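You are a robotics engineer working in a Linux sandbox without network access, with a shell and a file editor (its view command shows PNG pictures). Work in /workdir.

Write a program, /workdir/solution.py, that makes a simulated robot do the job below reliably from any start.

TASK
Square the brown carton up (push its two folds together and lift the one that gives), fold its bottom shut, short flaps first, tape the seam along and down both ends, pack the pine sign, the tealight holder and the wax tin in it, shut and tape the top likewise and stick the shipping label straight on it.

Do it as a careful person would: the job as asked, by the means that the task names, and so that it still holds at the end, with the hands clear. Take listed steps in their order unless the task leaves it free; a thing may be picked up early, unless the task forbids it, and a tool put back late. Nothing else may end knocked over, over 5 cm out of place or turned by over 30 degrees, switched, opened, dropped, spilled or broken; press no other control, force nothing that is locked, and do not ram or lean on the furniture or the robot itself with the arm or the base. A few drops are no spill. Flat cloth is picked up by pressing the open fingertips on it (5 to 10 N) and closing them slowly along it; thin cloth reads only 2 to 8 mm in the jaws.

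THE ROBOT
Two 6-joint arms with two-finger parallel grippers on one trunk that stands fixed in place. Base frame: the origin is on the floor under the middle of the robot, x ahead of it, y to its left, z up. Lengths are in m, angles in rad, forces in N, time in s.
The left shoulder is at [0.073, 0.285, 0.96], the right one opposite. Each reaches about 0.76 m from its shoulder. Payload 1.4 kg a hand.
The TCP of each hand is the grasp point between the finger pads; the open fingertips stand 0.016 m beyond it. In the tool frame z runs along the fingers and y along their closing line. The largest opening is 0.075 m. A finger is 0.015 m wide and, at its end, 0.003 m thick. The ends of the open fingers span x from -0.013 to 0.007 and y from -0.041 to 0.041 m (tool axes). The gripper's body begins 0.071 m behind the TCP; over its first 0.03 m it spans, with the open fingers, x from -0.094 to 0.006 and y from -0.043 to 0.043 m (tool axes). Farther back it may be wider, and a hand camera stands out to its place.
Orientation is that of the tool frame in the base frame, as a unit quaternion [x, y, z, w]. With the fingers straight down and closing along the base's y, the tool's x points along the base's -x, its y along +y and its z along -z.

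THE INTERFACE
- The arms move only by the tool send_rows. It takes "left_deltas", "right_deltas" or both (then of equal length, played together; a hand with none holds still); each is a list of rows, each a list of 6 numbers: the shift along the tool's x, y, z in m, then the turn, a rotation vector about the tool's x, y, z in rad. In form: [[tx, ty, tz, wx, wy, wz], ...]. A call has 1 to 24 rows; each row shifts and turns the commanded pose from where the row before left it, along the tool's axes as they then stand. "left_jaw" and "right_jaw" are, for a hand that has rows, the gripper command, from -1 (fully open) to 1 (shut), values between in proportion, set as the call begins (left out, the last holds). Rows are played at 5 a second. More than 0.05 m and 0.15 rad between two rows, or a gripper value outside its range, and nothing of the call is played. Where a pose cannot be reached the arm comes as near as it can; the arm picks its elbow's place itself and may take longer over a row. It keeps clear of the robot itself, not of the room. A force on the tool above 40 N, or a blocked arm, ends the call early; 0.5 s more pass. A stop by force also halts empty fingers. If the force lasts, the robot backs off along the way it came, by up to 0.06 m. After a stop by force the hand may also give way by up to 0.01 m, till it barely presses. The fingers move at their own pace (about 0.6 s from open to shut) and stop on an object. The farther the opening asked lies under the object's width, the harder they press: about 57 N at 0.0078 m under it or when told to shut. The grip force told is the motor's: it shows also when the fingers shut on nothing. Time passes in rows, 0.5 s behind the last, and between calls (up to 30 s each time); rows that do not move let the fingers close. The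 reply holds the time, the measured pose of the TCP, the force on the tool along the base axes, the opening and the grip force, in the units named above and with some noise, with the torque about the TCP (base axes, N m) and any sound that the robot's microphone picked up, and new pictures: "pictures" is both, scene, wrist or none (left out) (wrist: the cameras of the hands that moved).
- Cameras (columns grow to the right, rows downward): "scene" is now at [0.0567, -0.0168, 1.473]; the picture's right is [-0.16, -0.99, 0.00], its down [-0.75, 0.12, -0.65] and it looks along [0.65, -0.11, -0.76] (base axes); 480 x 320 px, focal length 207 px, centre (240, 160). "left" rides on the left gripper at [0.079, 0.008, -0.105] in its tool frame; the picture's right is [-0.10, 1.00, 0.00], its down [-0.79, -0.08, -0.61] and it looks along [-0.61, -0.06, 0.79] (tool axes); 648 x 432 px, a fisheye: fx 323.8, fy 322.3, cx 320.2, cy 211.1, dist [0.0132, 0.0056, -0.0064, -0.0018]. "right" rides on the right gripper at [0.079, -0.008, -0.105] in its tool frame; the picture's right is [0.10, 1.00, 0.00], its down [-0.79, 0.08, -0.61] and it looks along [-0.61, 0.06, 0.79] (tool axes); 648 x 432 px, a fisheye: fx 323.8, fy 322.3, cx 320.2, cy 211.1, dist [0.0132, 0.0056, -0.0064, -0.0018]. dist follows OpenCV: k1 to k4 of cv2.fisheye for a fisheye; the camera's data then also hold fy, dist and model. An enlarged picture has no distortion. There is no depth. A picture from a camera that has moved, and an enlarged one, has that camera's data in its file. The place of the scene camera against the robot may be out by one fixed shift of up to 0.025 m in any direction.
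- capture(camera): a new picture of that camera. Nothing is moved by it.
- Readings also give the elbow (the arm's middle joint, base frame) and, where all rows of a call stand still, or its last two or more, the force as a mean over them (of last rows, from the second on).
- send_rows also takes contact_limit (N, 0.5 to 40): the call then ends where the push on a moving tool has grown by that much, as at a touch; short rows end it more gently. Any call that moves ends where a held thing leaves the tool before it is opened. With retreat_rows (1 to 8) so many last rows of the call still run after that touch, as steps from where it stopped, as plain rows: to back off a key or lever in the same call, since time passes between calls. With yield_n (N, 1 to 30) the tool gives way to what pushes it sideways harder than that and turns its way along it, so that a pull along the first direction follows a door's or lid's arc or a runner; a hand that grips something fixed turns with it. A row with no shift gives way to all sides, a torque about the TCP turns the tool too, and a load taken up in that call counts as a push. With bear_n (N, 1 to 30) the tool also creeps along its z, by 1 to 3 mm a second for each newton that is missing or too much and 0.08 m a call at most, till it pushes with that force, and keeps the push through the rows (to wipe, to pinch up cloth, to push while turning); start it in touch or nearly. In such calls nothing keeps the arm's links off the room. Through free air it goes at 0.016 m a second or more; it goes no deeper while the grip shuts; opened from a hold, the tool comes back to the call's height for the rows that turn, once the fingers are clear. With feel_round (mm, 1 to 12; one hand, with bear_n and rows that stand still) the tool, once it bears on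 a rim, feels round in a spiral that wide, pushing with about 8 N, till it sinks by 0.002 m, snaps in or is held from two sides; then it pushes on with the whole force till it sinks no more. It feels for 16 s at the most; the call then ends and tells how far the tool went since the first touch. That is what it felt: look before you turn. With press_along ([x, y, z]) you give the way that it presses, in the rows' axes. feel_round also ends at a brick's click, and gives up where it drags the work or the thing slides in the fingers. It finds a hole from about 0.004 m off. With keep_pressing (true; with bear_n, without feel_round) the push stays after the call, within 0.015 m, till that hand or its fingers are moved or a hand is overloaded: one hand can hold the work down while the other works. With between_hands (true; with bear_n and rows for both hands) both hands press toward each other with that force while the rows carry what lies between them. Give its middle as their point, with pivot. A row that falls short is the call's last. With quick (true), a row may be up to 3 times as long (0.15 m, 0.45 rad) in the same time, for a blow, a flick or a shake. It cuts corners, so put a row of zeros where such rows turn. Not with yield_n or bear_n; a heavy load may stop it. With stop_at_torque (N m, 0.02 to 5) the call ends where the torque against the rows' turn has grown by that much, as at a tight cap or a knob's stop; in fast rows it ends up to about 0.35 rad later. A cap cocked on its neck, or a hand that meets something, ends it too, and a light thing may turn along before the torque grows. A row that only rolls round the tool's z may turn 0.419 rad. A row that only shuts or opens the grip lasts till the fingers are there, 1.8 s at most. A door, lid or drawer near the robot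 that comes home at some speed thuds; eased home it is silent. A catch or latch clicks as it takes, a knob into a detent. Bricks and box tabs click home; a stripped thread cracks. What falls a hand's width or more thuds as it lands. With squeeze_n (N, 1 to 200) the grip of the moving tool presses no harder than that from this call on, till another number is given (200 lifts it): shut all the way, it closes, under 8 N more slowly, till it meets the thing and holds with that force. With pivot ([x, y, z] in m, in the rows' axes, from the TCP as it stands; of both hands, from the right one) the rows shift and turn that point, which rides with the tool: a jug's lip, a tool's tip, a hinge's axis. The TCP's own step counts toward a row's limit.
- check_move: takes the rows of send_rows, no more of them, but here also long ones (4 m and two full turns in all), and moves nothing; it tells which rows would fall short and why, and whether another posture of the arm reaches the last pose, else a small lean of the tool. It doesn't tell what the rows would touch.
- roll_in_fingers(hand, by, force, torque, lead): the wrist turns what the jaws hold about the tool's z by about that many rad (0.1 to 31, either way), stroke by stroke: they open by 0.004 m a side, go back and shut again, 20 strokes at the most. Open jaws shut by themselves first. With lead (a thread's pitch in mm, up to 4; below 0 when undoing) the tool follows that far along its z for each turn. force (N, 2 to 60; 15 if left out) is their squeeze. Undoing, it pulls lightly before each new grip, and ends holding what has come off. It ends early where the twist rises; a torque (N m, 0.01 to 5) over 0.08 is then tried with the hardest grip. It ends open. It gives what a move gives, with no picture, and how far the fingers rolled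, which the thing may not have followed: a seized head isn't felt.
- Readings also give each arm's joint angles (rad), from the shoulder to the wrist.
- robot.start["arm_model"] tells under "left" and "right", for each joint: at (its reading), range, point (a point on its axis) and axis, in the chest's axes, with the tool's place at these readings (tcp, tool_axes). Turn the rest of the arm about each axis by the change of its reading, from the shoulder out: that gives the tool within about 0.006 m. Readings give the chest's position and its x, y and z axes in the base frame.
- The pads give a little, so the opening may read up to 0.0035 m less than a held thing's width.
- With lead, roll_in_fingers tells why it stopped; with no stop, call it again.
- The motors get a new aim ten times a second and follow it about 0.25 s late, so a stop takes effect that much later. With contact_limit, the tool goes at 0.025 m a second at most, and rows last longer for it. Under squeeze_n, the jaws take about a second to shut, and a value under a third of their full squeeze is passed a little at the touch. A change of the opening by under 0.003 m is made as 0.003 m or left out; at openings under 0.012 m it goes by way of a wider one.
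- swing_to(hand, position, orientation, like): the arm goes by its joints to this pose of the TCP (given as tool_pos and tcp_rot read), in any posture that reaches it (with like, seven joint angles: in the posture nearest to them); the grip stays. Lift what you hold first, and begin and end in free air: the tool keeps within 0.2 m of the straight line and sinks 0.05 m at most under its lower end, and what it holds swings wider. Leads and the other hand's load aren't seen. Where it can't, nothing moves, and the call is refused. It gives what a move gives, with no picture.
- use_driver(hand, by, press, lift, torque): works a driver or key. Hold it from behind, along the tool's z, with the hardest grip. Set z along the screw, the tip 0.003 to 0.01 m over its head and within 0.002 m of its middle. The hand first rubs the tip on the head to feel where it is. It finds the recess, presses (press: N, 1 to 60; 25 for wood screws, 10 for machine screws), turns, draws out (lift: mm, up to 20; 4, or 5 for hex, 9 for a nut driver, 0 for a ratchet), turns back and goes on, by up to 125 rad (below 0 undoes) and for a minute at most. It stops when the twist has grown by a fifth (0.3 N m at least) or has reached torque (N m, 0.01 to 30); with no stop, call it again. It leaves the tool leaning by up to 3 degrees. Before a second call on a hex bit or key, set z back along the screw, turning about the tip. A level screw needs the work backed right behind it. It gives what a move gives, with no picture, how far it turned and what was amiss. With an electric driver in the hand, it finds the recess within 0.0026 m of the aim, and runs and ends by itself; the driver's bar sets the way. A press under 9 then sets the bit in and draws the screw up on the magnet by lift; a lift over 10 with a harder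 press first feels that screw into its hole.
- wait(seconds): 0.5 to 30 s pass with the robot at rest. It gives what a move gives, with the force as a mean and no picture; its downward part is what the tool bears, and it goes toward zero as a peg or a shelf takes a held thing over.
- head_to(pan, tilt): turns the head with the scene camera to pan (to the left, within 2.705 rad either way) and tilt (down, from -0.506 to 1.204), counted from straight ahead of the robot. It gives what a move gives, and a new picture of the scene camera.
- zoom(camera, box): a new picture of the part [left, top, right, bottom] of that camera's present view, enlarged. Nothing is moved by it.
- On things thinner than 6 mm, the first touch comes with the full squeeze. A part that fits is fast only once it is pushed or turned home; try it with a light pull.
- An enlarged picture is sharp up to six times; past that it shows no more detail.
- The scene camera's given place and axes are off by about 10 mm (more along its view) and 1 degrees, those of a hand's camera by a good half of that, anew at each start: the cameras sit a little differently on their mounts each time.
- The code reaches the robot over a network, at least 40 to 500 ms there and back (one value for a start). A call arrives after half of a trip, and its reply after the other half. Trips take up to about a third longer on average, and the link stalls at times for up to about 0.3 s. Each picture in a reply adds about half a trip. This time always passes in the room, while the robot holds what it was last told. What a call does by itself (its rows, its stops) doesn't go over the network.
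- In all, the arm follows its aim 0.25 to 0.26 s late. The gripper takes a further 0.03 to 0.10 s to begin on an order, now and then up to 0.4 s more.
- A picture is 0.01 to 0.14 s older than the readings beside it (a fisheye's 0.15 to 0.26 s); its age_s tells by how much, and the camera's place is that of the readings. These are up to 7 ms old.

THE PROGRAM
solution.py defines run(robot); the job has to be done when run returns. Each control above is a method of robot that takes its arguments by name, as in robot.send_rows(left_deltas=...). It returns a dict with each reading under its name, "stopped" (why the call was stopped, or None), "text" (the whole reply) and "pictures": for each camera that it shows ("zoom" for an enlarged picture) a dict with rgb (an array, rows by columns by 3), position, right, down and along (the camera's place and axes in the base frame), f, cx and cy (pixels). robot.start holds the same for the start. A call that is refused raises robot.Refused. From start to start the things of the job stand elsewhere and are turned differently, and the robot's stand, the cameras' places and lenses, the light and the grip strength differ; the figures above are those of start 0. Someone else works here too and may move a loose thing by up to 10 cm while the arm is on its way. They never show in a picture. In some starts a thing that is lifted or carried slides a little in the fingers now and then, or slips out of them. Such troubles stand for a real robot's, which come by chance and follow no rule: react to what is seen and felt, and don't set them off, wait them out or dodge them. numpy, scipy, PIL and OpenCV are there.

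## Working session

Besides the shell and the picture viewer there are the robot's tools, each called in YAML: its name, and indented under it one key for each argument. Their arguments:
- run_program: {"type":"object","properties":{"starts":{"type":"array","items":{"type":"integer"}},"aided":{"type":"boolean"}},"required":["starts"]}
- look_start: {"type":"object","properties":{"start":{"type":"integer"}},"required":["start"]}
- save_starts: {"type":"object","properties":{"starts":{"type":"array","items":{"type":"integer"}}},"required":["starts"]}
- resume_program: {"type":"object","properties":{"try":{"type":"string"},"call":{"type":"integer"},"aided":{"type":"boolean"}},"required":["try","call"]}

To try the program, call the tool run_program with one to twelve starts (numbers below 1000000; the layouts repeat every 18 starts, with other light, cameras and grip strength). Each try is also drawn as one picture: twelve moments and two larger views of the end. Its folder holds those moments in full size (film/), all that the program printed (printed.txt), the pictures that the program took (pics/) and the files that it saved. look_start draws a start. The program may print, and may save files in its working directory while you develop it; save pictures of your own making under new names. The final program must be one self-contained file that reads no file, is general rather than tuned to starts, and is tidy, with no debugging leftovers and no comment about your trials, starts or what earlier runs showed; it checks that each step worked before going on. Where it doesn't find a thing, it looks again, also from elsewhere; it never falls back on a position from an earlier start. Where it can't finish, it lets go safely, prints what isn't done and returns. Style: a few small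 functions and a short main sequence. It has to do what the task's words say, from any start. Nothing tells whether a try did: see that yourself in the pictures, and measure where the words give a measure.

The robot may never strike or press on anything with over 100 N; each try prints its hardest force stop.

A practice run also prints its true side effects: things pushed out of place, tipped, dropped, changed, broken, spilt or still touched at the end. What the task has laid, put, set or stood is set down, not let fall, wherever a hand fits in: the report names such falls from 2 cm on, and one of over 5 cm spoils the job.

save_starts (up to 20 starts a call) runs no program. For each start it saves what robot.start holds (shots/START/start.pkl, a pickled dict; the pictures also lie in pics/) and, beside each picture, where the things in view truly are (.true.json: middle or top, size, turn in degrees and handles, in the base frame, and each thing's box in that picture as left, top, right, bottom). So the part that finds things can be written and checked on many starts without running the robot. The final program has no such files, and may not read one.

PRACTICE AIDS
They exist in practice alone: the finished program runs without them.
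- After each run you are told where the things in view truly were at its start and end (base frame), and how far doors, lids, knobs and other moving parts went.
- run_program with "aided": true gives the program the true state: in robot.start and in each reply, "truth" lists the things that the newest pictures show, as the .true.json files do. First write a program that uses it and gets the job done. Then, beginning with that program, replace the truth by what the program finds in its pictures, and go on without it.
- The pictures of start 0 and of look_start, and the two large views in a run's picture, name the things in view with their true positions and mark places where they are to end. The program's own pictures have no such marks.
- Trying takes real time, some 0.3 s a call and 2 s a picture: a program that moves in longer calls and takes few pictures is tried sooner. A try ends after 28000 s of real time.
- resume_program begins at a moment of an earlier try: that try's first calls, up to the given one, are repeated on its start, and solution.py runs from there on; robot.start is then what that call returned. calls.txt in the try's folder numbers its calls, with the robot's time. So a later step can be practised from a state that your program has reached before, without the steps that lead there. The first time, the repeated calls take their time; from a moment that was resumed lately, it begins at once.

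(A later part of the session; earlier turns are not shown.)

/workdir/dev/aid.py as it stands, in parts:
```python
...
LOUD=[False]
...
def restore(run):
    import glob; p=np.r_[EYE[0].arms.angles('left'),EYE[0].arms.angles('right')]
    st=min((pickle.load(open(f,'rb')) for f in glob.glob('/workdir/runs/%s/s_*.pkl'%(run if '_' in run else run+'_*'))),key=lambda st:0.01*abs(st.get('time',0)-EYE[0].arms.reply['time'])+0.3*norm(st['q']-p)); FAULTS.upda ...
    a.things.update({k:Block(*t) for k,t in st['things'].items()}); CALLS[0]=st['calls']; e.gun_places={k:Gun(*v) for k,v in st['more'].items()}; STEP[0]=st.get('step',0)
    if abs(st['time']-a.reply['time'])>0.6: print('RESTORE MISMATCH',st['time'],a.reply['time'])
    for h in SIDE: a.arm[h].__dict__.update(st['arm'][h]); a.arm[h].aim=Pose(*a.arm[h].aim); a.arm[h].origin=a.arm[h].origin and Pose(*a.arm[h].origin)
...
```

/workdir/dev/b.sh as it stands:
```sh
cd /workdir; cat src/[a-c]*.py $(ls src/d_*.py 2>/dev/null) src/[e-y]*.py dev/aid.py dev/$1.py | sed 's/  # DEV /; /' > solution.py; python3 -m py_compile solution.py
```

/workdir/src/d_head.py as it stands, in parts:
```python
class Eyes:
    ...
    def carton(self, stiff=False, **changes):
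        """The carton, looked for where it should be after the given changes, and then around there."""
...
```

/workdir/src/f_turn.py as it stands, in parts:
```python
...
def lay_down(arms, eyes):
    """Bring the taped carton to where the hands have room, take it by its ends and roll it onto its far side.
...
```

```bash
cd /workdir && cat src/a_geometry.py src/b_arms.py src/c_things.py
```

```text
"""Square up a flat carton, close and tape its bottom, pack it, close and tape its top, and label it."""
import contextlib
import functools
import itertools
import re
from collections import namedtuple

import cv2
import numpy as np
from scipy.optimize import least_squares
from scipy.spatial.transform import Rotation as Rot

# ---------------------------------------------------------------- geometry

AHEAD, LEFT, UP = np.eye(3)
ZERO = np.zeros(3)
SIDE = {'left': 1.0, 'right': -1.0}
OTHER = {'left': 'right', 'right': 'left'}
TABLE = 0.74
BOARD = TABLE + 0.015
TIP = np.array([-0.003, 0.0, 0.016])


class Trouble(Exception):
    """A step did not go as planned."""


def expect(holds, what):
    if not holds:
        raise Trouble(what)


def norm(v):
    return np.linalg.norm(v, axis=-1)


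def unit(v):
    return np.asarray(v, float) / norm(v)[..., None]


def cos(degrees):
    return np.cos(np.radians(degrees))


def sin(degrees):
    return np.sin(np.radians(degrees))


def wrap(degrees, period=360):
    return (degrees + period / 2) % period - period / 2


def turn(axis, degrees):
    return Rot.from_rotvec(unit(axis) * np.radians(degrees)).as_matrix()


def yawed(degrees):
    c, s = cos(degrees), sin(degrees)
    return np.array([[c, -s, 0], [s, c, 0], [0, 0, 1]])


def yaw_of(v):
    return np.degrees(np.arctan2(v[1], v[0]))


def frame(z, x):
    """Axes with the given z, and with x as near to the given x as can be."""
    z = unit(z)
    x = unit(x - z * (x @ z))
    return np.column_stack([x, np.cross(z, x), z])


def on_table(point):
    return np.array([point[0], point[1], TABLE])


class Pose(namedtuple('Pose', 'point axes force at', defaults=(ZERO, TIP))):
    """Where the work point `at` (tool axes) is to be, how the tool is turned, and with what force it pushes."""

    @property
    def tcp(self):
        return self.point - self.axes @ self.at

    def moved(self, by):
        return self._replace(point=self.point + by)

    def back(self, by):
        return self.moved(-by * self.axes[:, 2])

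    def pushing(self, force):
        return self._replace(force=force)


class Block(namedtuple('Block', 'middle axes half')):
    """A thing's bounding box."""

    def corners(self, margin=0.0):
        return self.middle + list(itertools.product((-1, 1), repeat=3)) * (self.half + margin) @ self.axes.T

    def gap(self, points):
        out = np.abs((points - self.middle) @ self.axes) - self.half
        return norm(np.maximum(out, 0)) + np.minimum(out.max(-1), 0)


# ---------------------------------------------------------------- the arms

LOW = np.array([-2.5, -1.536, 0.3, -1.536, -1.536, -2.059])
HIGH = np.array([2.5, 2.059, 3.054, 1.536, 1.536, 2.059])
EASY_LOW = np.where(np.arange(6) == 2, 0.8, LOW)  # a straighter elbow makes the joints' friction read as a large force
DRAG = np.array([0.005, 0.016, 0.019, 0.02, 0.018, 0.013])
STIFFNESS = np.array([80.0, 80, 80, 10, 10, 10])
PLATE = Block(np.array([-0.04, 0, 0.875]), np.eye(3), np.array([0.2, 0.42, 0.022]))
PALM = [(x, y, -0.085, 0.016) for x in (-0.08, -0.044, -0.008) for y in (-0.035, 0, 0.035)]
PALM += [(0.085, 0, -0.112, 0.022), (0.04, 0, -0.12, 0.01), (-0.044, 0, -0.11, 0.03), (-0.044, 0, -0.166, 0.03)]
FINGER = np.array([(-0.044, 0.034, -0.068, 0.014), (-0.032, 0.021, -0.046, 0.014), (-0.018, 0.008, -0.022, 0.011)])
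BODY_BALLS = 11 + len(PALM) + 2 * len(FINGER) + 2


# How far each arm's six joints and its shoulder are from what the robot takes them to be; see Eyes.gauge_arms.
AS_TOLD = np.zeros(9)
FAULTS = dict.fromkeys(SIDE, AS_TOLD)


def shoulder(hand, fault):
    return fault[6:] + [0.06, 0.3 * SIDE[hand], 0.96]


def chain(hand, q, fault=None):
    """The tool's place and axes, and points along the arm, for the motors' angles q."""
    fault = FAULTS[hand] if fault is None else fault
    yaw, lift, elbow, pitch, side, roll = np.moveaxis(q + fault[:6], -1, 0)[..., None]
    out = np.cos(yaw) * AHEAD + np.sin(yaw) * LEFT

    def ray(angle):
        return np.cos(angle) * out + np.sin(angle) * UP

    fore = np.pi / 2 - lift - elbow
    points = [shoulder(hand, fault) + 0.02 * out]
    for length, angle in ((0.264, fore + elbow), (0.06, fore + np.pi / 2), (0.245, fore), (0.074, fore - pitch)):
        points.append(points[-1] + length * ray(angle))
    z = np.cos(side) * ray(fore - pitch) + np.sin(side) * np.cross(UP, out)
    under = ray(fore - pitch - np.pi / 2)
    x = np.cos(roll) * under + np.sin(roll) * np.cross(z, under)
    return points[-1] + 0.044 * x + 0.1662 * z, np.stack([x, np.cross(z, x), z], -1), points


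def solve(hand, tcp, axes, fault=None):
    """The motors' angles for a pose, and by how much the tightest joint keeps within its range."""
    fault = FAULTS[hand] if fault is None else fault
    x, z = axes[..., 0], axes[..., 2]
    w = tcp - 0.1662 * z - 0.044 * x - shoulder(hand, fault)
    out = unit(w * [1, 1, 0])
    side = np.arcsin(np.clip((z * np.cross(UP, out)).sum(-1), -1, 1))
    dip = np.arctan2(-z[..., 2], (z * out).sum(-1))
    r, h = norm(w[..., :2]) - 0.02 - 0.074 * np.cos(dip), w[..., 2] + 0.074 * np.sin(dip)
    a, b, d = 0.264, np.hypot(0.245, 0.06), np.hypot(r, h)
    upper = np.arctan2(h, r) + np.arccos(np.clip((a * a + d * d - b * b) / (2 * a * d), -1, 1))
    fore = np.arctan2(h - a * np.sin(upper), r - a * np.cos(upper)) - np.arctan2(0.06, 0.245)
    under = -np.sin(dip)[..., None] * out - np.cos(dip)[..., None] * UP
    roll = np.arctan2((x * np.cross(z, under)).sum(-1), (x * under).sum(-1))
    q = np.stack([np.arctan2(w[..., 1], w[..., 0]), np.pi / 2 - upper, upper - fore, dip + fore, side, roll], -1) - fault[:6]
    return q, np.minimum(np.minimum(q - LOW, HIGH - q).min(-1), 10 * (a + b - d))


def joints(hand, poses):
    return solve(hand, np.array([p.tcp for p in poses]), np.array([p.axes for p in poses]))


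def jacobian(hand, q, at):
    tcp, axes, _ = chain(hand, q + 1e-4 * np.eye(7, 6))
    points = tcp + axes @ at
    return (points[:6] - points[6]) / 1e-4


def sag(hand, q):
    """How far the joints hang below their motors, by their play and under the arm's weight."""
    tcp, axes, (root, elbow, bend, wrist, knuckle) = chain(hand, q + 1e-4 * np.eye(7, 6))
    energy = (7.4 * (root + elbow) + 4.9 * (bend + wrist) + 3.9 * (wrist + knuckle) + 7.8 * (tcp + axes @ [-0.035, 0, -0.105])) @ UP
    torque = (energy[6] - energy[:6]) / 1e-4
    return 0.06 * torque / STIFFNESS + 0.004 * np.tanh(torque / 0.1)


def balls(hand, q, opening=0.0, held=(), fault=None):
    """Balls (x, y, z, radius) that fill the arm, the hand and what it holds, all but the fingertips."""
    tcp, axes, (root, elbow, bend, wrist, knuckle) = chain(hand, q, fault)
    fingers = [(FINGER + [0, opening / 2, 0, 0]) * [1, k, 1, 1] for k in (-1, 1)]
    tool = np.vstack([PALM, *fingers, np.reshape(held, (-1, 4))])
    links = [(root, elbow, k, 0.042) for k in (0.4, 0.7, 1)] + [(bend, wrist, k / 6, 0.037) for k in range(7)]
    links += [(wrist, knuckle, 0.6, 0.042)]
    middles = np.concatenate([np.stack([a + k * (b - a) for a, b, k, _ in links], -2),
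                              tcp[..., None, :] + tool[:, :3] @ np.swapaxes(axes, -1, -2)], -2)
    radii = np.broadcast_to([link[3] for link in links] + list(tool[:, 3]), middles.shape[:-1])
    return np.concatenate([middles, radii[..., None]], -1)


def apart(a, b):
    a, b = a[..., :, None, :], b[..., None, :, :]
    return (norm(a[..., :3] - b[..., :3]) - a[..., 3] - b[..., 3]).min((-1, -2))


class Arm:
    """One soft arm. It is led ahead of its joints' friction and bent by the force that is wanted."""

    def __init__(self, name, q):
        self.name = name
        self.opening = 0.075
        self.take()
        self.restart(q)

    def pose(self, q):
        return chain(self.name, q + sag(self.name, q))[:2]

    def restart(self, q, sure=False):
        tcp, axes = self.pose(q)
        self.command, self.aim, self.sure = chain(self.name, q, AS_TOLD)[:2], Pose(tcp + axes @ TIP, axes), sure
        self.lead, self.bias = np.zeros(6), ZERO

    def take(self, held=(), weight=0.0, weight_at=ZERO, origin=None):
        """Note the load, as balls in the tool's axes, and the pose in which it was taken."""
        self.held, self.weight, self.weight_at, self.origin = held, weight, weight_at, origin

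    def balls(self, q):
        tips = [(-0.003, k * self.opening / 2, 0.008, 0.01) for k in (-1, 1)]
        return balls(self.name, q, self.opening, [*tips, *self.held])

    def row(self, aim):
        """Step the command toward aim, and give that step as a row."""
        before, q = joints(self.name, [self.aim, aim])[0]
        self.aim, self.lead = aim, np.clip(self.lead + 8 * (q - before), -DRAG, DRAG)
        torque = jacobian(self.name, q, aim.at) @ aim.force + self.weight * jacobian(self.name, q, self.weight_at) @ UP
        q = solve(self.name, aim.tcp + self.bias, aim.axes)[0] - sag(self.name, q) + self.lead + torque / STIFFNESS
        tcp, axes, _ = chain(self.name, np.clip(q, LOW + 0.02, HIGH - 0.02), AS_TOLD)
        p, R = self.command
        shift, spin = R.T @ (tcp - p), Rot.from_matrix(R.T @ axes).as_rotvec()
        k = 1 / max(1, norm(shift) / 0.049, norm(spin) / 0.148)
        self.command = p + k * R @ shift, R @ Rot.from_rotvec(k * spin).as_matrix()
        return [float(k * v) for v in (*shift, *spin)]


def of_hand(value, hand):
    return value.get(hand) if isinstance(value, dict) else value


def between(a, b, k):
    start = a.tcp + a.axes @ b.at
    spin = Rot.from_matrix(a.axes.T @ b.axes).as_rotvec()
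    return Pose(start + k * (b.point - start), a.axes @ Rot.from_rotvec(k * spin).as_matrix(),
                a.force + k * (b.force - a.force), b.at)


def row_count(a, b, step):
    shift = norm(a.tcp + a.axes @ b.at - b.point) / step
    spin = Rot.from_matrix(a.axes.T @ b.axes).magnitude() / min(0.13, 0.06 + 3 * step)
    return int(np.ceil(max(1, shift, spin, norm(b.force - a.force) / 2.5) - 1e-6))


class Arms:
    """Both arms, the newest readings, and the things that the arms have to keep clear of."""

    def __init__(self, robot):
        self.robot, self.reply, self.things, self.heard = robot, robot.start, {}, set()
        self.arm = {hand: Arm(hand, self.angles(hand)) for hand in SIDE}
        self.chance = np.random.default_rng(0)

    def angles(self, hand):
        return solve(hand, np.array(self.reply[hand + '_tool_pos']), Rot.from_quat(self.reply[hand + '_tcp_rot']).as_matrix(), AS_TOLD)[0]

    def reading(self, hand):
        return self.arm[hand].pose(self.angles(hand))

    def aim(self, hand):
        return self.arm[hand].aim

    def where(self, hand, at=None):
        tcp, axes = self.reading(hand)
        return tcp + axes @ (self.aim(hand).at if at is None else at)

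    def lag(self, hand):
        return self.aim(hand).point - self.where(hand)

    def span(self):
        return norm(self.where('left') - self.where('right'))

    def gap(self, hand):
        return self.reply[hand + '_finger_gap']

    def body(self, hand):
        return self.arm[hand].balls(self.angles(hand))

    def move(self, step=0.03, rest=0, opening=None, **ways):
        """Lead each named hand through its pose or list of poses; two hands keep in step."""
        ways, aims = {h: [self.aim(h)] + ([w] if isinstance(w, Pose) else list(w)) for h, w in ways.items()}, []
        for i in range(1, min(map(len, ways.values()))):
            count = max(row_count(w[i - 1], w[i], step) for w in ways.values())
            aims += [{hand: between(w[i - 1], w[i], (k + 1) / count) for hand, w in ways.items()} for k in range(count)]
        aims += aims[-1:] * rest
        jaws = {hand: of_hand(opening, hand) for hand in ways if of_hand(opening, hand) is not None}
        for hand, width in jaws.items():
            self.arm[hand].opening = width
        while aims:
            aims = aims[self.play(aims[:24], jaws):]

    def play(self, aims, jaws):
        """Send one row for each of the aims, and tell how many were played. That open fingers lose touch is no trouble."""
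        arms = [self.arm[hand] for hand in aims[0]]
        self.reply = self.robot.send_rows(**{arm.name + '_deltas': [arm.row(aim[arm.name]) for aim in aims] for arm in arms},
                                          **{hand + '_jaw': 1 - width / 0.0375 for hand, width in jaws.items()})
        self.heard.update(re.findall(r'\w+', ' '.join(re.findall(r'^heard.*', self.reply['text'], re.M))))
        short = re.findall(r'(\w+) hand out of reach.*?: row ([\d, ]+).*?short by ([\d.]+)', self.reply['text'])
        if not self.reply['stopped'] and all(len(rows.split()) * float(by) < 0.015 for _, rows, by in short):
            for hand, _, _ in short:
                self.arm[hand].sure = False
            return len(aims)
        lost = re.search(r'row (\d+) \((\w+) hand\): the held thing left', self.reply['stopped'] or '')
        if lost and lost[2] in SIDE and self.arm[lost[2]].opening > 0:
            for arm in arms:
                arm.command, arm.aim = chain(arm.name, self.angles(arm.name), AS_TOLD)[:2], aims[:int(lost[1])][-1][arm.name]
            return int(lost[1])
        for arm in arms:
            arm.restart(self.angles(arm.name))
        raise Trouble('the arm was stopped: ' + (self.reply['stopped'] or 'out of reach'))

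    def grip(self, **openings):
        self.move(rest=4, opening=openings, **{hand: self.aim(hand) for hand in openings})

    def trim(self, hand, *directions):
        """Make up for what the hand lags behind its aim, in all directions or in the given ones."""
        lag, arm = self.lag(hand), self.arm[hand]
        arm.bias = np.clip(arm.bias + 0.8 * (sum(d * (d @ lag) for d in directions) if directions else lag), -0.03, 0.03)

    def reach(self, step=0.012, **poses):
        """Move hands through free air to their poses, and make up for what they fall short."""
        self.move(step=step, rest=1, **poses)
        for _ in range(2):
            if max(norm(self.lag(hand)) for hand in poses) < 0.005:
                return
            for hand in poses:
                self.trim(hand)
            self.move(rest=2, **poses)

    def clearance(self, body, ignore=()):
        middles, radii = body[..., :3], body[..., 3]
        gaps = [thing.gap(middles) for name, thing in self.things.items() if name not in ignore]
        gaps = np.min([middles[..., 2] - TABLE, PLATE.gap(middles), *gaps], 0) - radii
        return np.minimum(gaps.min(-1), apart(body[..., :2, :], body[..., 11:, :]))

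    def room(self, ignore=(), opening=0.0, **ways):
        """How much room (m) the arms have in the tightest of these poses; a joint near its end counts as tight."""
        rooms, bodies = [], []
        for hand, poses in ways.items():
            q, margin = joints(hand, poses)
            width = of_hand(opening, hand)
            bodies.append(balls(hand, q, width, self.arm[hand].held))
            believed = balls(hand, q, width, fault=AS_TOLD)
            rooms += [margin.min() / 6, self.clearance(bodies[-1], ignore).min(), (PLATE.gap(believed[..., :3]) - believed[..., 3]).min()]
        return min(rooms + [apart(*bodies).min() + 0.01] if len(bodies) == 2 else rooms)

    def route(self, hand, goal, other, ignore):
        """Joint angles along a smooth way to goal that keeps clear of the things and of the other arm's way."""
        arm, t = self.arm[hand], np.linspace(0, 1, len(other))[:, None]
        a, b = np.clip(joints(hand, [arm.aim, goal])[0], LOW, HIGH)
        low = np.min([a, b, EASY_LOW], 0)

        def way(bends):
            return np.clip(a + t * (b - a) + 3 * t * (1 - t) * ((1 - t) * bends[:, :1] + t * bends[:, 1:]), low, HIGH)

        def shortfall(bends):
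            body = arm.balls(way(bends))
            gaps = np.minimum(self.clearance(body, ignore), apart(body[..., 5::2, :], other[..., 5::2, :]) - 0.015)
            need = np.minimum(gaps[0, 0] + 0.12 * t.T, gaps[0, -1] + 0.12 * (1 - t.T))
            return np.maximum(np.minimum(need, 0.03) - gaps, 0).max(1)

        raised = np.array([joints(hand, [pose.back(0.02).moved(by * UP) for pose in (arm.aim, goal)])[0] for by in (0.05, 0.12)])
        tries = np.concatenate([np.zeros((1, 2, 6)), raised - [(2 * a + b) / 3, (a + 2 * b) / 3]])
        for spread in (0.35, 0.35, 0.25, 0.25, 0.15, 0.15, 0.1, 0.1):
            best = tries[None, np.argmin(100 * shortfall(tries) + 0.2 * norm(tries).sum(1))]
            if shortfall(best)[0] < 0.002:
                break
            tries = np.concatenate([best, best + spread * self.chance.normal(size=(100, 2, 6))])
        return way(best)[0]

    def travel(self, opening=None, ignore=(), **goals):
        """Bring hands through free air to their goals, and settle them there."""
        for hand in goals:
            self.arm[hand].opening = max(self.arm[hand].opening, of_hand(opening, hand) or 0)
            if not self.arm[hand].sure:
                self.resume(hand)
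        bodies, ways = {hand: np.repeat(self.body(hand)[None], 17, 0) for hand in SIDE}, {}
        for hand, goal in goals.items():
            ways[hand] = self.route(hand, goal, bodies[OTHER[hand]], ignore)
            bodies[hand] = self.arm[hand].balls(ways[hand])
            self.arm[hand].bias = ZERO
        stride = max(np.abs(np.diff(q, axis=0)).max() for q in ways.values())
        every = max(k for k in (1, 2, 4) if k == 1 or k * stride < 0.12)
        for hand, q in ways.items():
            tcp, axes, _ = chain(hand, q[every:-1:every])
            ways[hand] = [Pose(p, R, ZERO, ZERO) for p, R in zip(tcp, axes)] + [goals[hand]]
        self.move(step=0.045, rest=1, opening=opening, **ways)
        for hand in goals:
            self.trim(hand)

    def resume(self, hand):
        """Tell the arm its pose anew, as the command is not known after a stop."""
        q = np.clip(self.angles(hand), LOW + 0.02, HIGH - 0.02)
        tcp, axes, _ = chain(hand, q, AS_TOLD)
        with contextlib.suppress(self.robot.Refused):
            self.reply = self.robot.swing_to(hand=hand, position=tcp.tolist(), orientation=Rot.from_matrix(axes).as_quat().tolist())
            self.arm[hand].restart(q, sure=True)

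    def withdraw(self, *hands, by=0.04):
        """Ease off, and draw the fingers back and up out of the work."""
        aims = {hand: self.aim(hand).pushing(ZERO) for hand in hands}
        self.move(step=0.015, **{hand: [aim, aim.back(by).moved(0.4 * by * UP)] for hand, aim in aims.items()})

    def set_down(self, hand, pose, opening):
        self.travel(**{hand: pose.moved(0.03 * UP)})
        self.move(step=0.006, rest=1, **{hand: pose.moved(-0.004 * UP)})
        self.arm[hand].take()
        self.move(**{hand: pose})
        self.grip(**{hand: opening})
        self.move(step=0.02, **{hand: pose.back(0.08)})

    def park(self, *hands, aside=0.5):
        """Take hands up and aside, out of the head's view."""
        self.travel(**{h: Pose(np.array([0.22, aside * SIDE[h], 0.975]), down(np.interp(aside, [0.1, 0.5], [-45, 50]) * SIDE[h])) for h in hands or SIDE})


def down(yaw=0.0):
    """Fingers straight down, the hand's camera on the side that is nearest at yaw 0."""
    return yawed(yaw) @ np.diag([-1.0, 1, -1])


def in_step(*moments):
    return {hand: [moment[hand] for moment in moments] for hand in moments[0]}


def best(score, *choices):
    """The combination of choices that scores highest; of equals, the first."""
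    return max(itertools.product(*choices), key=lambda c: score(*c))


# ---------------------------------------------------------------- the things

LYING, BOTTOM_UP, LYING_TAPED, UPRIGHT = range(4)
NEAR, FAR, LEFT_END, RIGHT_END = range(4)
HALF_LENGTH, HALF_WIDTH, LONG_HINGE, SHORT_HINGE, FLAP = 0.105, 0.075, 0.051, 0.047, 0.075
CARD, FLAT = 0.0035, 2
OPEN, SHUT = (0, 0, 0, 0), (90, 90, 90, 90)


class Carton(namedtuple('Carton', 'foot yaw turns skew flaps taped', defaults=(90, OPEN, False))):
    """foot: the middle of the side it rests on. turns: how often it has been tipped away from the robot; a fraction if it leans.
    skew: the angle between its walls. flaps: how far the four flaps that point up are folded in; taped: whether for good."""

    @property
    def axes(self):
        return yawed(self.yaw)

    @property
    def across(self):
        return self.axes[:, 0]

    @property
    def along(self):
        return self.axes[:, 1]

    @property
    def tilt(self):
        return 90 * (self.turns - BOTTOM_UP)

    @property
    def middle(self):
        if self.turns == LYING:
            return self.foot + HALF_WIDTH * (sin(self.skew) * UP - cos(self.skew) * self.along) + CARD * UP
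        if self.turns == UPRIGHT:
            return self.foot + 0.054 * UP
        return self.foot + ((LONG_HINGE + FLAP) * cos(self.tilt) + (HALF_WIDTH + CARD) * sin(self.tilt)) * UP

    @property
    def top(self):
        return self.middle + 0.053 * UP

    def fold(self, skew):
        """Where the fold that gives is, with the lying carton opened to skew."""
        return self.foot - (HALF_LENGTH + 0.15 * cos(skew)) * self.along + (0.15 * sin(skew) + CARD) * UP

    def faces(self):
        """Walls and flaps, each as a corner and two sides."""
        axis, along, side = (self.axes @ turn(LEFT, 90 * self.turns)).T
        slant = sin(self.skew) * side - cos(self.skew) * along
        end = sin(self.skew) * along + cos(self.skew) * side
        sign = -1 if self.turns == UPRIGHT else 1
        walls = [(-sign * HALF_WIDTH * slant, 2 * HALF_LENGTH * along, -sign * side, LONG_HINGE),
                 (sign * HALF_WIDTH * slant, 2 * HALF_LENGTH * along, sign * side, LONG_HINGE),
                 (HALF_LENGTH * along, 2 * HALF_WIDTH * slant, end, SHORT_HINGE),
                 (-HALF_LENGTH * along, 2 * HALF_WIDTH * slant, -end, SHORT_HINGE)]
        bottom = self.flaps if self.turns == BOTTOM_UP else OPEN if self.turns == LYING else SHUT
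        top = self.flaps if self.turns == UPRIGHT else OPEN
        faces = []
        for (middle, run, out, hinge), *angles in zip(walls, bottom, top):
            corner = self.middle + middle + 0.003 * out - run / 2
            faces.append((corner - hinge * axis, run, 2 * hinge * axis))
            faces += [(corner + k * hinge * axis + 0.015 * run, 0.97 * run, FLAP * (k * cos(a) * axis - sin(a) * out))
                      for k, a in zip((-1, 1), angles)]
        return np.array(faces)

    def corners(self):
        faces = self.faces()
        return np.vstack([faces[:, 0] + a * faces[:, 1] + b * faces[:, 2] for a in (0, 0.5, 1) for b in (0, 1)])

    def block(self):
        corners = self.corners() @ self.axes
        return Block(self.axes @ (corners.max(0) + corners.min(0)) / 2, self.axes, np.ptp(corners, axis=0) / 2)


ROLLER = 0.012
ROLL = np.array([-0.109, 0.059, 0])
GUN_BALLS = [(x, 0.0335, 0, 0.016) for x in np.linspace(-0.165, -0.282, 5)] + [(-0.025, 0.018, 0, 0.026), (-0.06, 0.03, 0, 0.028)]
GUN_BALLS = np.array(GUN_BALLS + [(*(ROLL + 0.028 * yawed(a)[0]), 0.03) for a in range(0, 360, 60)])


class Gun(namedtuple('Gun', 'roller axes')):
    """The tape gun. Its x runs from the handle to the roller, its y toward the roll's side."""

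    @property
    def hub(self):
        return self.roller + self.axes @ (ROLL + 0.026 * UP)

    def block(self):
        return Block(self.roller + self.axes @ [-0.1415, 0.0505, 0], self.axes, np.array([0.154, 0.063, 0.029]))


class Hold(namedtuple('Hold', 'at axes')):
    """The gun's roller and axes in the tool's axes."""

    def pose(self, gun, force=ZERO):
        return Pose(gun.roller, gun.axes @ self.axes.T, force, self.at)

    def gun(self, tcp, axes):
        return Gun(tcp + axes @ self.at, axes @ self.axes)

    def load(self):
        held = np.column_stack([self.at + GUN_BALLS[:, :3] @ self.axes.T, GUN_BALLS[:, 3]])
        return held, 4.5, self.at + self.axes @ [-0.125, 0.045, 0]


def handle_hold(side, slant, behind):
    """A hold on the handle, with the hand's camera toward the roller (side -1) or away from it (side 1)."""
    z, y = np.array([cos(slant), 0, -sin(slant)]), side * LEFT
    axes = np.array([np.cross(y, z), y, z])
    return Hold(-axes @ ([-behind, 0.0335, 0] + 0.002 * z), axes)


GOODS = {'pine sign': (0.14, 0.05, 0.019), 'tealight holder': (0.052, 0.052, 0.04), 'wax tin': (0.056, 0.056, 0.028)}
LABEL = (0.114, 0.076, 0.0002)
```

```bash
cd /workdir && cat dev/aid.py dev/l.sh; sh dev/l.sh 180 105 "" 400 | sed -n 1,60p | cut -c1-220
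```

```text
# ======== development only: truth-backed eyes, logging ========
import pickle, os
np.set_printoptions(precision=3, suppress=True, linewidth=160)
def carton_fit(th):
    def model(x):
        K=Rot.from_rotvec(x[3:6]).as_matrix(); H,L,W=K.T; a=x[6]; d=-np.cos(a)*L+np.sin(a)*W; n=np.sin(a)*L+np.cos(a)*W; o=x[:3]
        side={'front':(o-0.075*d-0.00175*W,L,0.051),'back':(o+0.075*d+0.00175*W,-L,0.051),'left':(o+0.105*L+0.00175*n,d,0.047),'right':(o-0.105*L-0.00175*n,-d,0.047)}
        r=[]
        for k,(p,ax,h) in side.items():
            t=th.get('brown carton %s wall'%k)
            if t: r+=[*(p-t['centre']),*(0.1*(H+t['axis'])),0.1*(a-np.radians(180-t['now'] if k=='back' else t['now']))]
            for e,sg in (('bottom',1),('top',-1)):
                t=th.get('brown carton %s %s flap'%(k,e))
                if t: r+=[*(p-sg*h*H-t['pivot']),*(0.1*(sg*ax-t['axis']))]
        return r+[1e-5*(a-np.pi/2)]*7
    top=None
    for b in (0,1.57,-1.57,3.0):
        s=least_squares(model,[0.4,0,0.82,0,b,0,1.4])
        if top is None or s.cost<top.cost: top=s
        if top.cost<2e-5: break
    x=top.x
    return x[:3],Rot.from_rotvec(x[3:6]).as_matrix(),np.degrees(x[6])
def true_carton(th,old):
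    o,K,a=carton_fit(th); yaw=yaw_of(K[:,1])-90; H=yawed(yaw).T@K[:,0]
    pitch=np.degrees(np.arctan2(-H[2],H[0])); turns=int(round(pitch/90))%4
    foot=on_table(o+(0.075*cos(a)*K[:,1] if turns==0 else 0))
    names={1:('front bottom','back bottom','left bottom','right bottom'),3:('back top','front top','left top','right top')}.get(turns)
    flaps=tuple(th.get('brown carton %s flap'%n,{'now':old.flaps[i]})['now'] for i,n in enumerate(names)) if names else (0,0,0,0)
    box=Carton(foot,yaw,turns,a,flaps)
    return box,(wrap(pitch,90),np.degrees(np.arcsin(K[2,1])),o[2]-box.middle[2])
def true_gun(t,G0):
    c=np.array(t['centre']); d=np.array(t['handles'][0])-c
    def f(w):
        G=Rot.from_rotvec(w).as_matrix()@G0; n=G[:,0]
        return [*((G@[-0.0935,-0.017,0]-d)/0.0005),(np.degrees(np.arccos(np.clip(G[2,2],-1,1)))-t['tilt'])/0.3,*(0.02*w),wrap(yaw_of(n)-t['yaw'])/0.5]
    G=yawed(t['yaw']) if t['tilt']<3 else Rot.from_rotvec(least_squares(f,np.zeros(3)).x).as_matrix()@G0
    return Gun(c+G@[0.1415,-0.0505,0],G)
def true_block(t):
    lo,hi=t['foot_top_z']; return Block(np.array([*t['centre'][:2],(lo+hi)/2]),yawed(t['yaw']),np.array([*t['size'][:2],hi-lo])/2)
LAST={}
def overlay(v,name,*shapes):
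    im=(v.picture['rgb']*(0.65+0.35*v.open)[...,None]).astype(np.uint8)
    for s in shapes:
        for u in v.project(Sketch(s,v.eye,0.005).points): cv2.circle(im,tuple(int(k) for k in np.round(u)),0,(0,255,255),-1)
    cv2.putText(im,'%d %s'%(CALLS[0],name),(4,14),0,0.5,(255,255,0),1); cv2.imwrite('o_%04d.jpg'%CALLS[0],im[...,::-1])
def show_box(b): return '%d (%.3f %.3f) y%.0f a%.0f%s'%(b.turns,*b.foot[:2],b.yaw,b.skew,np.round(b.flaps).astype(int) if b.turns%2 else '')
class DevEyes(Eyes):
    said=None
    def look(s,*a,**k):
        s.view=v=Eyes.look(s,*a,**k); import sys; pic=dict(v.picture); pic['rgb']=cv2.imencode('.png',pic['rgb'])[1]
        with open('data.pkl','ab') as f:
            pickle.dump(dict(tag=sys._getframe(1).f_code.co_name,call=CALLS[0],pic=pic,truth=LAST.get('truth'),mount=s.mount.copy(),box=s.box and tuple(s.box),hidden=s.hidden(k.get('with_load',True)),
                whole=None if s.whole.picture is getattr(s,'kept',None) else s.whole.picture,pose={h:s.arms.reading(h) for h in SIDE},things={k:tuple(t) for k,t in s.things.items()}),f)
        s.kept=s.whole.picture; return v
    def th(s): return {t['name']:t for t in LAST.get('truth') or []}
    def shows_carton(s,view,box,plainly):
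        ok=Eyes.shows_carton(s,view,box,plainly); q=view.quality(solid(box.faces()),'card'); overlay(view,show_box(box)+' q%.2f %.2f %.2f'%q,solid(box.faces())); text='BOX '+show_box(box); th=s.th()
        if sum('wall' in n or 'flap' in n for n in th)>=4:
            t,off=true_carton(th,box); e=1000*(box.foot-t.foot)[:2]
            if t.turns!=box.turns or np.abs(e).max()>6 or abs(t.yaw-box.yaw)>2.5 or abs(t.skew-box.skew)>2.5 or np.abs(np.subtract(t.flaps,box.flaps)).max()>6: text+=' TRUE '+show_box(t)
            if max(abs(off[0]),abs(off[1]))>2.5: text+=' OFF %.0f %.0f'%off[:2]
        else: text+=' ?'
        if not ok or q[1]<0.13: text+=' Q %.2f %.2f %.2f'%q
        if not ok or s.said is None or s.said.turns!=box.turns or norm(s.said.foot-box.foot)>0.004 or np.abs(carton_numbers(s.said)-carton_numbers(box)).max()>2.5 or 'TRUE' in text: log(s.arms,text)
        s.said=box; return ok
    def gun(s):
        try: g=Eyes.gun(s)
        except Trouble: overlay(s.view,'no gun'); raise
        overlay(s.view,'gun q%.2f %.2f %.2f'%s.view.quality(gun_shape(g),'red'),gun_shape(g)); t=s.th().get('red tape gun')
        if t and norm(g.roller-true_gun(t,g.axes).roller)>0.007: log(s.arms,'gun err %s tilt %s'%(np.round(1000*(g.roller-true_gun(t,g.axes).roller)),t['tilt']))
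        return g
    def held_gun(s,guess):
        try: g=Eyes.held_gun(s,guess)
        except Trouble: overlay(s.view,'no held gun',gun_shape(guess)); raise
        overlay(s.view,'held q%.2f %.2f %.2f'%s.view.quality(gun_shape(g),'red'),gun_shape(g)); t=s.th().get('red tape gun')
        log(s.arms,'held gun off %s %s true %s'%(np.round(1000*(g.roller-guess.roller)),np.degrees(Rot.from_matrix(g.axes@guess.axes.T).as_rotvec()).round(),np.round(1000*(true_gun(t,g.axes).roller-guess.roller)) if t else '?'))
        return g
import builtins
LOUD=[False]
def print(*a):
    with open('log.txt','a') as f: builtins.print(*a,file=f)
    if LOUD[0]: builtins.print(*a)
def say(*a):
    print(*a)
    if not LOUD[0]: builtins.print(*a)
def troubled(arms,eyes,title,trouble):
    import traceback; tb=traceback.extract_tb(trouble.__traceback__)
    say('#%d T %s: %s'%(CALLS[0],'>'.join(f.name for f in tb[1:] if f.name not in ('g','expect','move','traced_move','call')),str(trouble)[:110])); save()
    if eyes.whole is not None: overlay(eyes.look(eyes.box.middle+0.04*UP,0.27),'trouble')
def steps(arms,eyes,last=99):
    while STEP[0]<min(last+1,len(STEPS)):
        log(arms,'STEP %d %s'%(STEP[0],STEPS[STEP[0]][0])); save()
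        if not attempt(arms,eyes,*STEPS[STEP[0]]): say('FAILED step',STEP[0],'#%d'%CALLS[0]); return
        STEP[0]+=1
    save(); say('DONE to step',STEP[0]-1,'#%d'%CALLS[0])
def log(arms,text): print('%4.0f #%d %s'%(arms.reply['time'],CALLS[0],text))
CALLS=[0]
class Counted:
    def __init__(s,r): s._r=r; s.start=r.start; s.Refused=r.Refused
    def __getattr__(s,n):
        def call(**k):
            CALLS[0]+=1; r=getattr(s._r,n)(**k); LAST['truth']=r.get('truth')
            extra=[l for l in r.get('text','').split('\n') if l and not l.startswith(('time','left','right','chest','head','stops so far','stopped in','picture','zoom','truth'))]
            extra+=[l.replace('out of reach, approached as far as the arm can:','') for l in r.get('text','').split('\n') if 'out of reach' in l]
            if extra and n=='send_rows': print('     #%d'%CALLS[0],' | '.join(extra)[:150])
            return r
        return call
def traced(name):
    f=globals()[name]
    def g(arms,*a,**k):
        log(arms,'> '+name); save(); return f(arms,*a,**k)
    g.__name__=name; globals()[name]=g
for n in 'lay_out push_folds press_over shift stand_up lay_down ease_short_flaps fold_short_flaps shut_long_flaps crease_long_flap tow pick_gun tack run_strip pick_good draw_near stow_good peel_label lay_label rub_label let_go'.split(): traced(n)
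CROP=np.s_[80:293,160:480]; ONLY=None; TRACE=set(); SHOW='wrist'; FORCES=False; SPLIT=0; LOCAL=False
def fmt(v): return '('+' '.join('%d'%round(k) for k in v)+')'
_move=Arms.move
def move(s,*a,**k):
    import sys; fr=sys._getframe(1); name=fr.f_code.co_name
    n=min([len(k[h]) if isinstance(k[h],list) else 1 for h in SIDE if h in k])
    if name in TRACE and SPLIT and n>SPLIT:
        for i in range(0,n,SPLIT): traced_move(s,name,*a,**{**k,'rest':k.get('rest',0) if i+SPLIT>=n else 0,**{h:k[h][i:i+SPLIT] for h in SIDE if h in k}})
    else: traced_move(s,name,*a,**k)
def traced_move(s,name,*a,**k):
    _move(s,*a,**k)
    if name in TRACE:
        hands=[h for h in SIDE if h in k]; text=' '.join('%s%s%s'%(h[0].upper(),fmt(1000*s.lag(h)),'F'+fmt(s.reply[h+'_force']) if FORCES else '') for h in hands); th={}
        for h in ([h for h in hands if ONLY in (None,h)] if SHOW=='wrist' else ['zoom'] if SHOW=='zoom' else []):
            if h=='zoom': v=EYE[0].look(np.mean([s.aim(h).point for h in hands],0),0.16); im=v.picture['rgb'].copy()
            else: r=s.robot.capture(camera=h); im=cv2.resize(r['pictures'][h]['rgb'][CROP],(480,320),interpolation=cv2.INTER_CUBIC); im=(255*(im/255)**0.7).astype(np.uint8)
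            th.update({t['name']:t for t in LAST['truth'] or []})
            cv2.putText(im,'%d %s %s'%(CALLS[0],name,h),(4,14),0,0.5,(255,255,0),1); cv2.imwrite('o_%04d.jpg'%CALLS[0],im[...,::-1])
        if sum('wall' in n or 'flap' in n for n in th)>=2:
            t,off=true_carton(th,EYE[0].box); text+=' T '+show_box(t)+(' OFF %.0f %.0f %.3f'%off if max(abs(off[0]),abs(off[1]),500*abs(off[2]))>2.5 else '')
            if LOCAL:
                o,K,_=carton_fit(th); text+=' in '+' '.join(fmt(1000*K.T@(s.where(h)-o))+fmt(100*K.T@s.reading(h)[1][:,2]) for h in hands)
            elif t.turns==0: text+=''.join(' %s%.0f'%(''.join(w[0] for w in n.split()[2:4]),v['now']) for n,v in th.items() if 'flap' in n and abs(v['now'])>1)
        if 'red tape gun' in th and len(s.arm['left'].held):
            b=EYE[0].box; g0=MORE.get('hold',WORK_HOLD).gun(*s.reading('left')); g=true_gun(th['red tape gun'],g0.axes)
            text+=' G%s rot%s apart %.0f'%(fmt(1000*(g.roller-b.top)@b.axes),fmt(np.degrees(Rot.from_matrix(g.axes@g0.axes.T).as_rotvec())@b.axes),1000*apart(s.body('left'),s.body('right')))
        log(s,' .%s %s'%(name[:5],text))
Arms.move=move; EYE=[]
_play=Arms.play
def play(s,aims,jaws):
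    import sys; n=_play(s,aims,jaws)
    for h in aims[0]:
        p,R=s.arm[h].command; tcp,A,_=chain(h,s.angles(h),AS_TOLD)
        if norm(p-tcp)>0.032:
            with open('defl.txt','a') as f: builtins.print(CALLS[0],sys._getframe(4).f_code.co_name,h,'%.0f %.2f %.1f %.1f'%(1000*norm(p-tcp),Rot.from_matrix(R.T@A).magnitude(),norm(s.aim(h).force),norm(s.reply[h+'_force'])),file=f)
    return n
Arms.play=play
_route=Arms.route
def route(s,hand,goal,other,ignore):
    q=_route(s,hand,goal,other,ignore); b=s.arm[hand].balls(q); g=np.minimum(s.clearance(b,ignore),apart(b,other))
    if g.min()<min(0.012,g[0]-0.004,g[-1]-0.004): print('     #%d ROUTE'%CALLS[0],hand,np.round(1000*g[::2]).astype(int))
    return q
Arms.route=route
_row=Arm.row
def row(s,aim):
    q,m=joints(s.name,[aim])
    if m[0]<-0.03 and CALLS[0]!=getattr(s,'warned',None): s.warned=CALLS[0]; print('     #%d REACH'%CALLS[0],s.name,aim.point,q[0].round(1),m.round(2))
    return _row(s,aim)
Arm.row=row

STEP=[0]
def save(name=None):
    e=EYE[0]; a=e.arms
    if e.whole is None: return
    st=dict(e={k:(tuple(v) if isinstance(v,tuple) else v) for k,v in e.__dict__.items() if k in('mount','box','site','table_edge','lying_gun','label_side')},whole=e.whole.picture,
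        things={k:tuple(t) for k,t in a.things.items()},arm={h:{k:(tuple(v) if k in ('aim','origin') and v is not None else v) for k,v in a.arm[h].__dict__.items()} for h in SIDE},calls=CALLS[0],time=a.reply['time'],at=np.r_[a.reading('left')[0],a.reading('right')[0]],
        more={k:tuple(v) for k,v in e.gun_places.items()},step=STEP[0],faults=dict(FAULTS),q=np.r_[a.angles('left'),a.angles('right')])
    pickle.dump(st,open('s_%d.pkl'%CALLS[0],'wb'))
    if name: log(a,'saved '+name)
MORE={}
def restore(run):
    import glob; p=np.r_[EYE[0].arms.angles('left'),EYE[0].arms.angles('right')]
    st=min((pickle.load(open(f,'rb')) for f in glob.glob('/workdir/runs/%s/s_*.pkl'%(run if '_' in run else run+'_*'))),key=lambda st:0.01*abs(st.get('time',0)-EYE[0].arms.reply['time'])+0.3*norm(st['q']-p)); FAULTS.update(st['faults']); e=EYE[0]; a=e.arms; e.__dict__.update(st['e']); e.box=Carton(*e.box); e.lying_gun=Gun(*e.lying_gun); e.whole=View(st['whole'],e.mount)
    a.things.update({k:Block(*t) for k,t in st['things'].items()}); CALLS[0]=st['calls']; e.gun_places={k:Gun(*v) for k,v in st['more'].items()}; STEP[0]=st.get('step',0)
    if abs(st['time']-a.reply['time'])>0.6: print('RESTORE MISMATCH',st['time'],a.reply['time'])
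    for h in SIDE: a.arm[h].__dict__.update(st['arm'][h]); a.arm[h].aim=Pose(*a.arm[h].aim); a.arm[h].origin=a.arm[h].origin and Pose(*a.arm[h].origin)
def run(robot):
    import traceback
    robot=Counted(robot); arms=Arms(robot)
    EYE.append(EYES(robot,arms))
    try: main(arms,EYE[0])
    except Trouble as e: say('#%d TROUBLE %s'%(CALLS[0],e))
    except Exception: say(traceback.format_exc()[-700:])
    robot.head_to(pan=2.5,tilt=-0.4)
EYES=DevEyes

def peek(arms,hand,eye,target,name='peek'):
    """wrist camera at eye looking at target"""
    c=np.array([0.079,0,-0.105]); v=unit(np.array([-0.61,0,0.79])); C=frame(v,np.array([0.79,0,0.61])); best_=None
    for spin in range(0,360,20):
        R=frame(target-eye,UP+0.01*AHEAD)@yawed(spin)@C.T; p=Pose(eye,R,ZERO,c); r=arms.room(opening=0,**{hand:[p]})
        if best_ is None or r>best_[0]: best_=r,p
    if best_[0]<0: print('peek no room',best_[0]); return
    arms.travel(opening=0,**{hand:best_[1]}); im=arms.robot.capture(camera=hand)['pictures'][hand]['rgb']; im=cv2.resize(im[56:376,84:564],(480,320)); im=(255*(im/255)**0.7).astype(np.uint8)
    cv2.putText(im,'%d %s %s'%(CALLS[0],name,hand),(4,14),0,0.5,(255,255,0),1); cv2.imwrite('o_%04d.jpg'%CALLS[0],im[...,::-1])
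def ends(arms,eyes):
    b=eyes.box
    for h in SIDE: peek(arms,h,b.top+SIDE[h]*0.27*b.along+0.12*UP-0.05*b.across,b.top+SIDE[h]*0.105*b.along-0.03*UP)
    arms.park()
# l.sh run start from-pattern [n]
f=/workdir/runs/$1_start$2/log.txt; echo "== $2"; sed -n "/$3/,\$p" $f | grep -v "^level\|gun err\|tips\| span \|^Trouble" | sed 's/np.float64//g; s/the commanded pose.*//' | cut -c1-170 | awk '{k=$0; sub(/^ *[0-9]+ #[0-9]+ /,"",k); if(k!=p) print; p=k}' | head -${4:-40}
== 105sed: -e expression #1, char 0: no previous regular expression
```

```bash
cd /workdir && for s in 105 107; do sh dev/l.sh 180 $s "STEP 7" 22; done; grep -h "lay_down" runs/180_start10[0-7]/defl.txt | head -40
```

```text
== 105
 662 #308 STEP 7 turning the carton upright
 662 #309 > lay_down
 662 #310 > shift
{'left': (30, 58, -90), 'right': (30, 85, 90)} [0.012, 0.012]
 670 #313 BOX 1 (0.343 -0.020) y-31 a90[90 90 90 90] TRUE 1 (0.342 -0.019) y-31 a92[90 90 93 98]
 681 #319 BOX 1 (0.352 -0.082) y-2 a90[90 90 90 90] TRUE 1 (0.350 -0.079) y-2 a92[90 90 93 98]
({'left': (26, 35, -90), 'right': (20, 25, 90)}, 0.012)
 681 #320 BOX 1 (0.352 -0.082) y-2 a90[90 90 90 90] TRUE 1 (0.350 -0.079) y-2 a92[90 90 93 98]
 687 #322 BOX 1 (0.352 -0.082) y-3 a90[90 90 90 90] TRUE 1 (0.350 -0.079) y-2 a92[90 90 93 98]
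#325 T turn_to>lay_down: the carton has slipped from between the hands
 696 #326 > let_go
     #328 REACH right [ 0.351 -0.193  1.016] [-0.2  0.5  1.7  1.7  1.3 -0.8] [-0.13]
     #329 REACH right [ 0.354 -0.214  1.016] [-0.2  0.5  1.7  1.6  1.3 -0.7] [-0.04]
 707 #334 BOX 2 (0.383 -0.089) y-6 a90 TRUE 2 (0.381 -0.087) y-5 a92
 707 #336 BOX 2 (0.383 -0.089) y-5 a90 TRUE 2 (0.381 -0.087) y-5 a92
 707 #336 > shift
{'left': (10, 45), 'right': (10, 45)} [0.012, 0.012]
 707 #337 BOX 2 (0.383 -0.089) y-5 a90 TRUE 2 (0.381 -0.087) y-5 a92
 720 #340 BOX 2 (0.383 -0.089) y-6 a90 TRUE 2 (0.381 -0.087) y-5 a92
 730 #346 BOX 2 (0.396 -0.083) y-11 a90 TRUE 2 (0.395 -0.081) y-10 a92
 730 #346 > stand_up
 735 #348 BOX 2 (0.396 -0.084) y-11 a90 TRUE 2 (0.395 -0.081) y-10 a92
== 107
 623 #323 STEP 7 turning the carton upright
 623 #324 > lay_down
 623 #325 > shift
{'left': (38, 58, -90), 'right': (30, 70, 90)} [0.012, 0.012]
 629 #328 BOX 1 (0.389 -0.003) y-34 a90[90 90 90 90] TRUE 1 (0.388 -0.003) y-35 a90[91 91 97 96]
 640 #334 BOX 1 (0.389 -0.003) y-1 a90[90 90 90 90] TRUE 1 (0.387 -0.003) y-2 a90[91 91 96 96]
({'left': (26, 35, -90), 'right': (26, 35, 90)}, 0.012)
 640 #335 BOX 1 (0.388 -0.002) y-1 a90[90 90 90 90] TRUE 1 (0.387 -0.003) y-2 a90[91 91 96 96]
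#340 T turn_to>lay_down: the carton has slipped from between the hands
 654 #341 > let_go
 664 #349 BOX 2 (0.370 -0.004) y-0 a90 ?
 664 #351 > shift
{'left': (-12, 38), 'right': (10, 45)} [0.005, 0.012]
 674 #354 BOX 2 (0.370 -0.003) y-0 a90 TRUE 2 (0.369 -0.004) y-1 a90
 683 #360 BOX 2 (0.419 0.001) y-7 a90 TRUE 2 (0.418 -0.000) y-8 a90
 683 #360 > stand_up
 688 #362 BOX 2 (0.419 0.000) y-7 a90 TRUE 2 (0.418 -0.000) y-8 a90
((0.025, 30), (0.01835218471361751))
 688 #363 BOX 2 (0.419 0.000) y-7 a90 TRUE 2 (0.418 -0.000) y-8 a90
 716 #375 BOX 3 (0.371 0.002) y0 a90[ 5  0 -1  3]
 716 #375 STEP 8 opening it wide
 716 #375 > ease_short_flaps
314 lay_down right 33 0.17 12.0 7.8
315 lay_down left 38 0.18 14.0 13.1
315 lay_down right 32 0.16 14.0 12.9
316 lay_down left 37 0.15 14.0 14.9
316 lay_down right 34 0.19 14.0 13.8
561 lay_down right 33 0.17 12.0 9.2
562 lay_down left 38 0.18 14.0 12.8
563 lay_down left 40 0.17 14.0 15.7
563 lay_down right 33 0.16 14.0 14.4
346 lay_down right 33 0.17 12.0 7.6
347 lay_down left 34 0.17 14.0 11.4
347 lay_down right 36 0.16 14.0 15.1
348 lay_down left 33 0.15 14.0 13.6
348 lay_down right 37 0.18 14.0 15.4
390 lay_down left 34 0.19 12.0 9.8
391 lay_down left 42 0.19 14.0 12.4
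392 lay_down left 40 0.17 14.0 13.8
339 lay_down left 33 0.17 12.0 10.6
```

```bash
cd /workdir && cat > dev/m3.py <<'E'
TRIES=1; TRACE={'lay_down'}; SHOW='zoom'; FORCES=True; SPLIT=1; LOCAL=True; LOUD=[1]
def main(arms,eyes):
    restore('180'); eyes.carton()
    lay_down(arms,eyes); eyes.carton()
E
sh dev/b.sh m3
```

```text
(no output)
```

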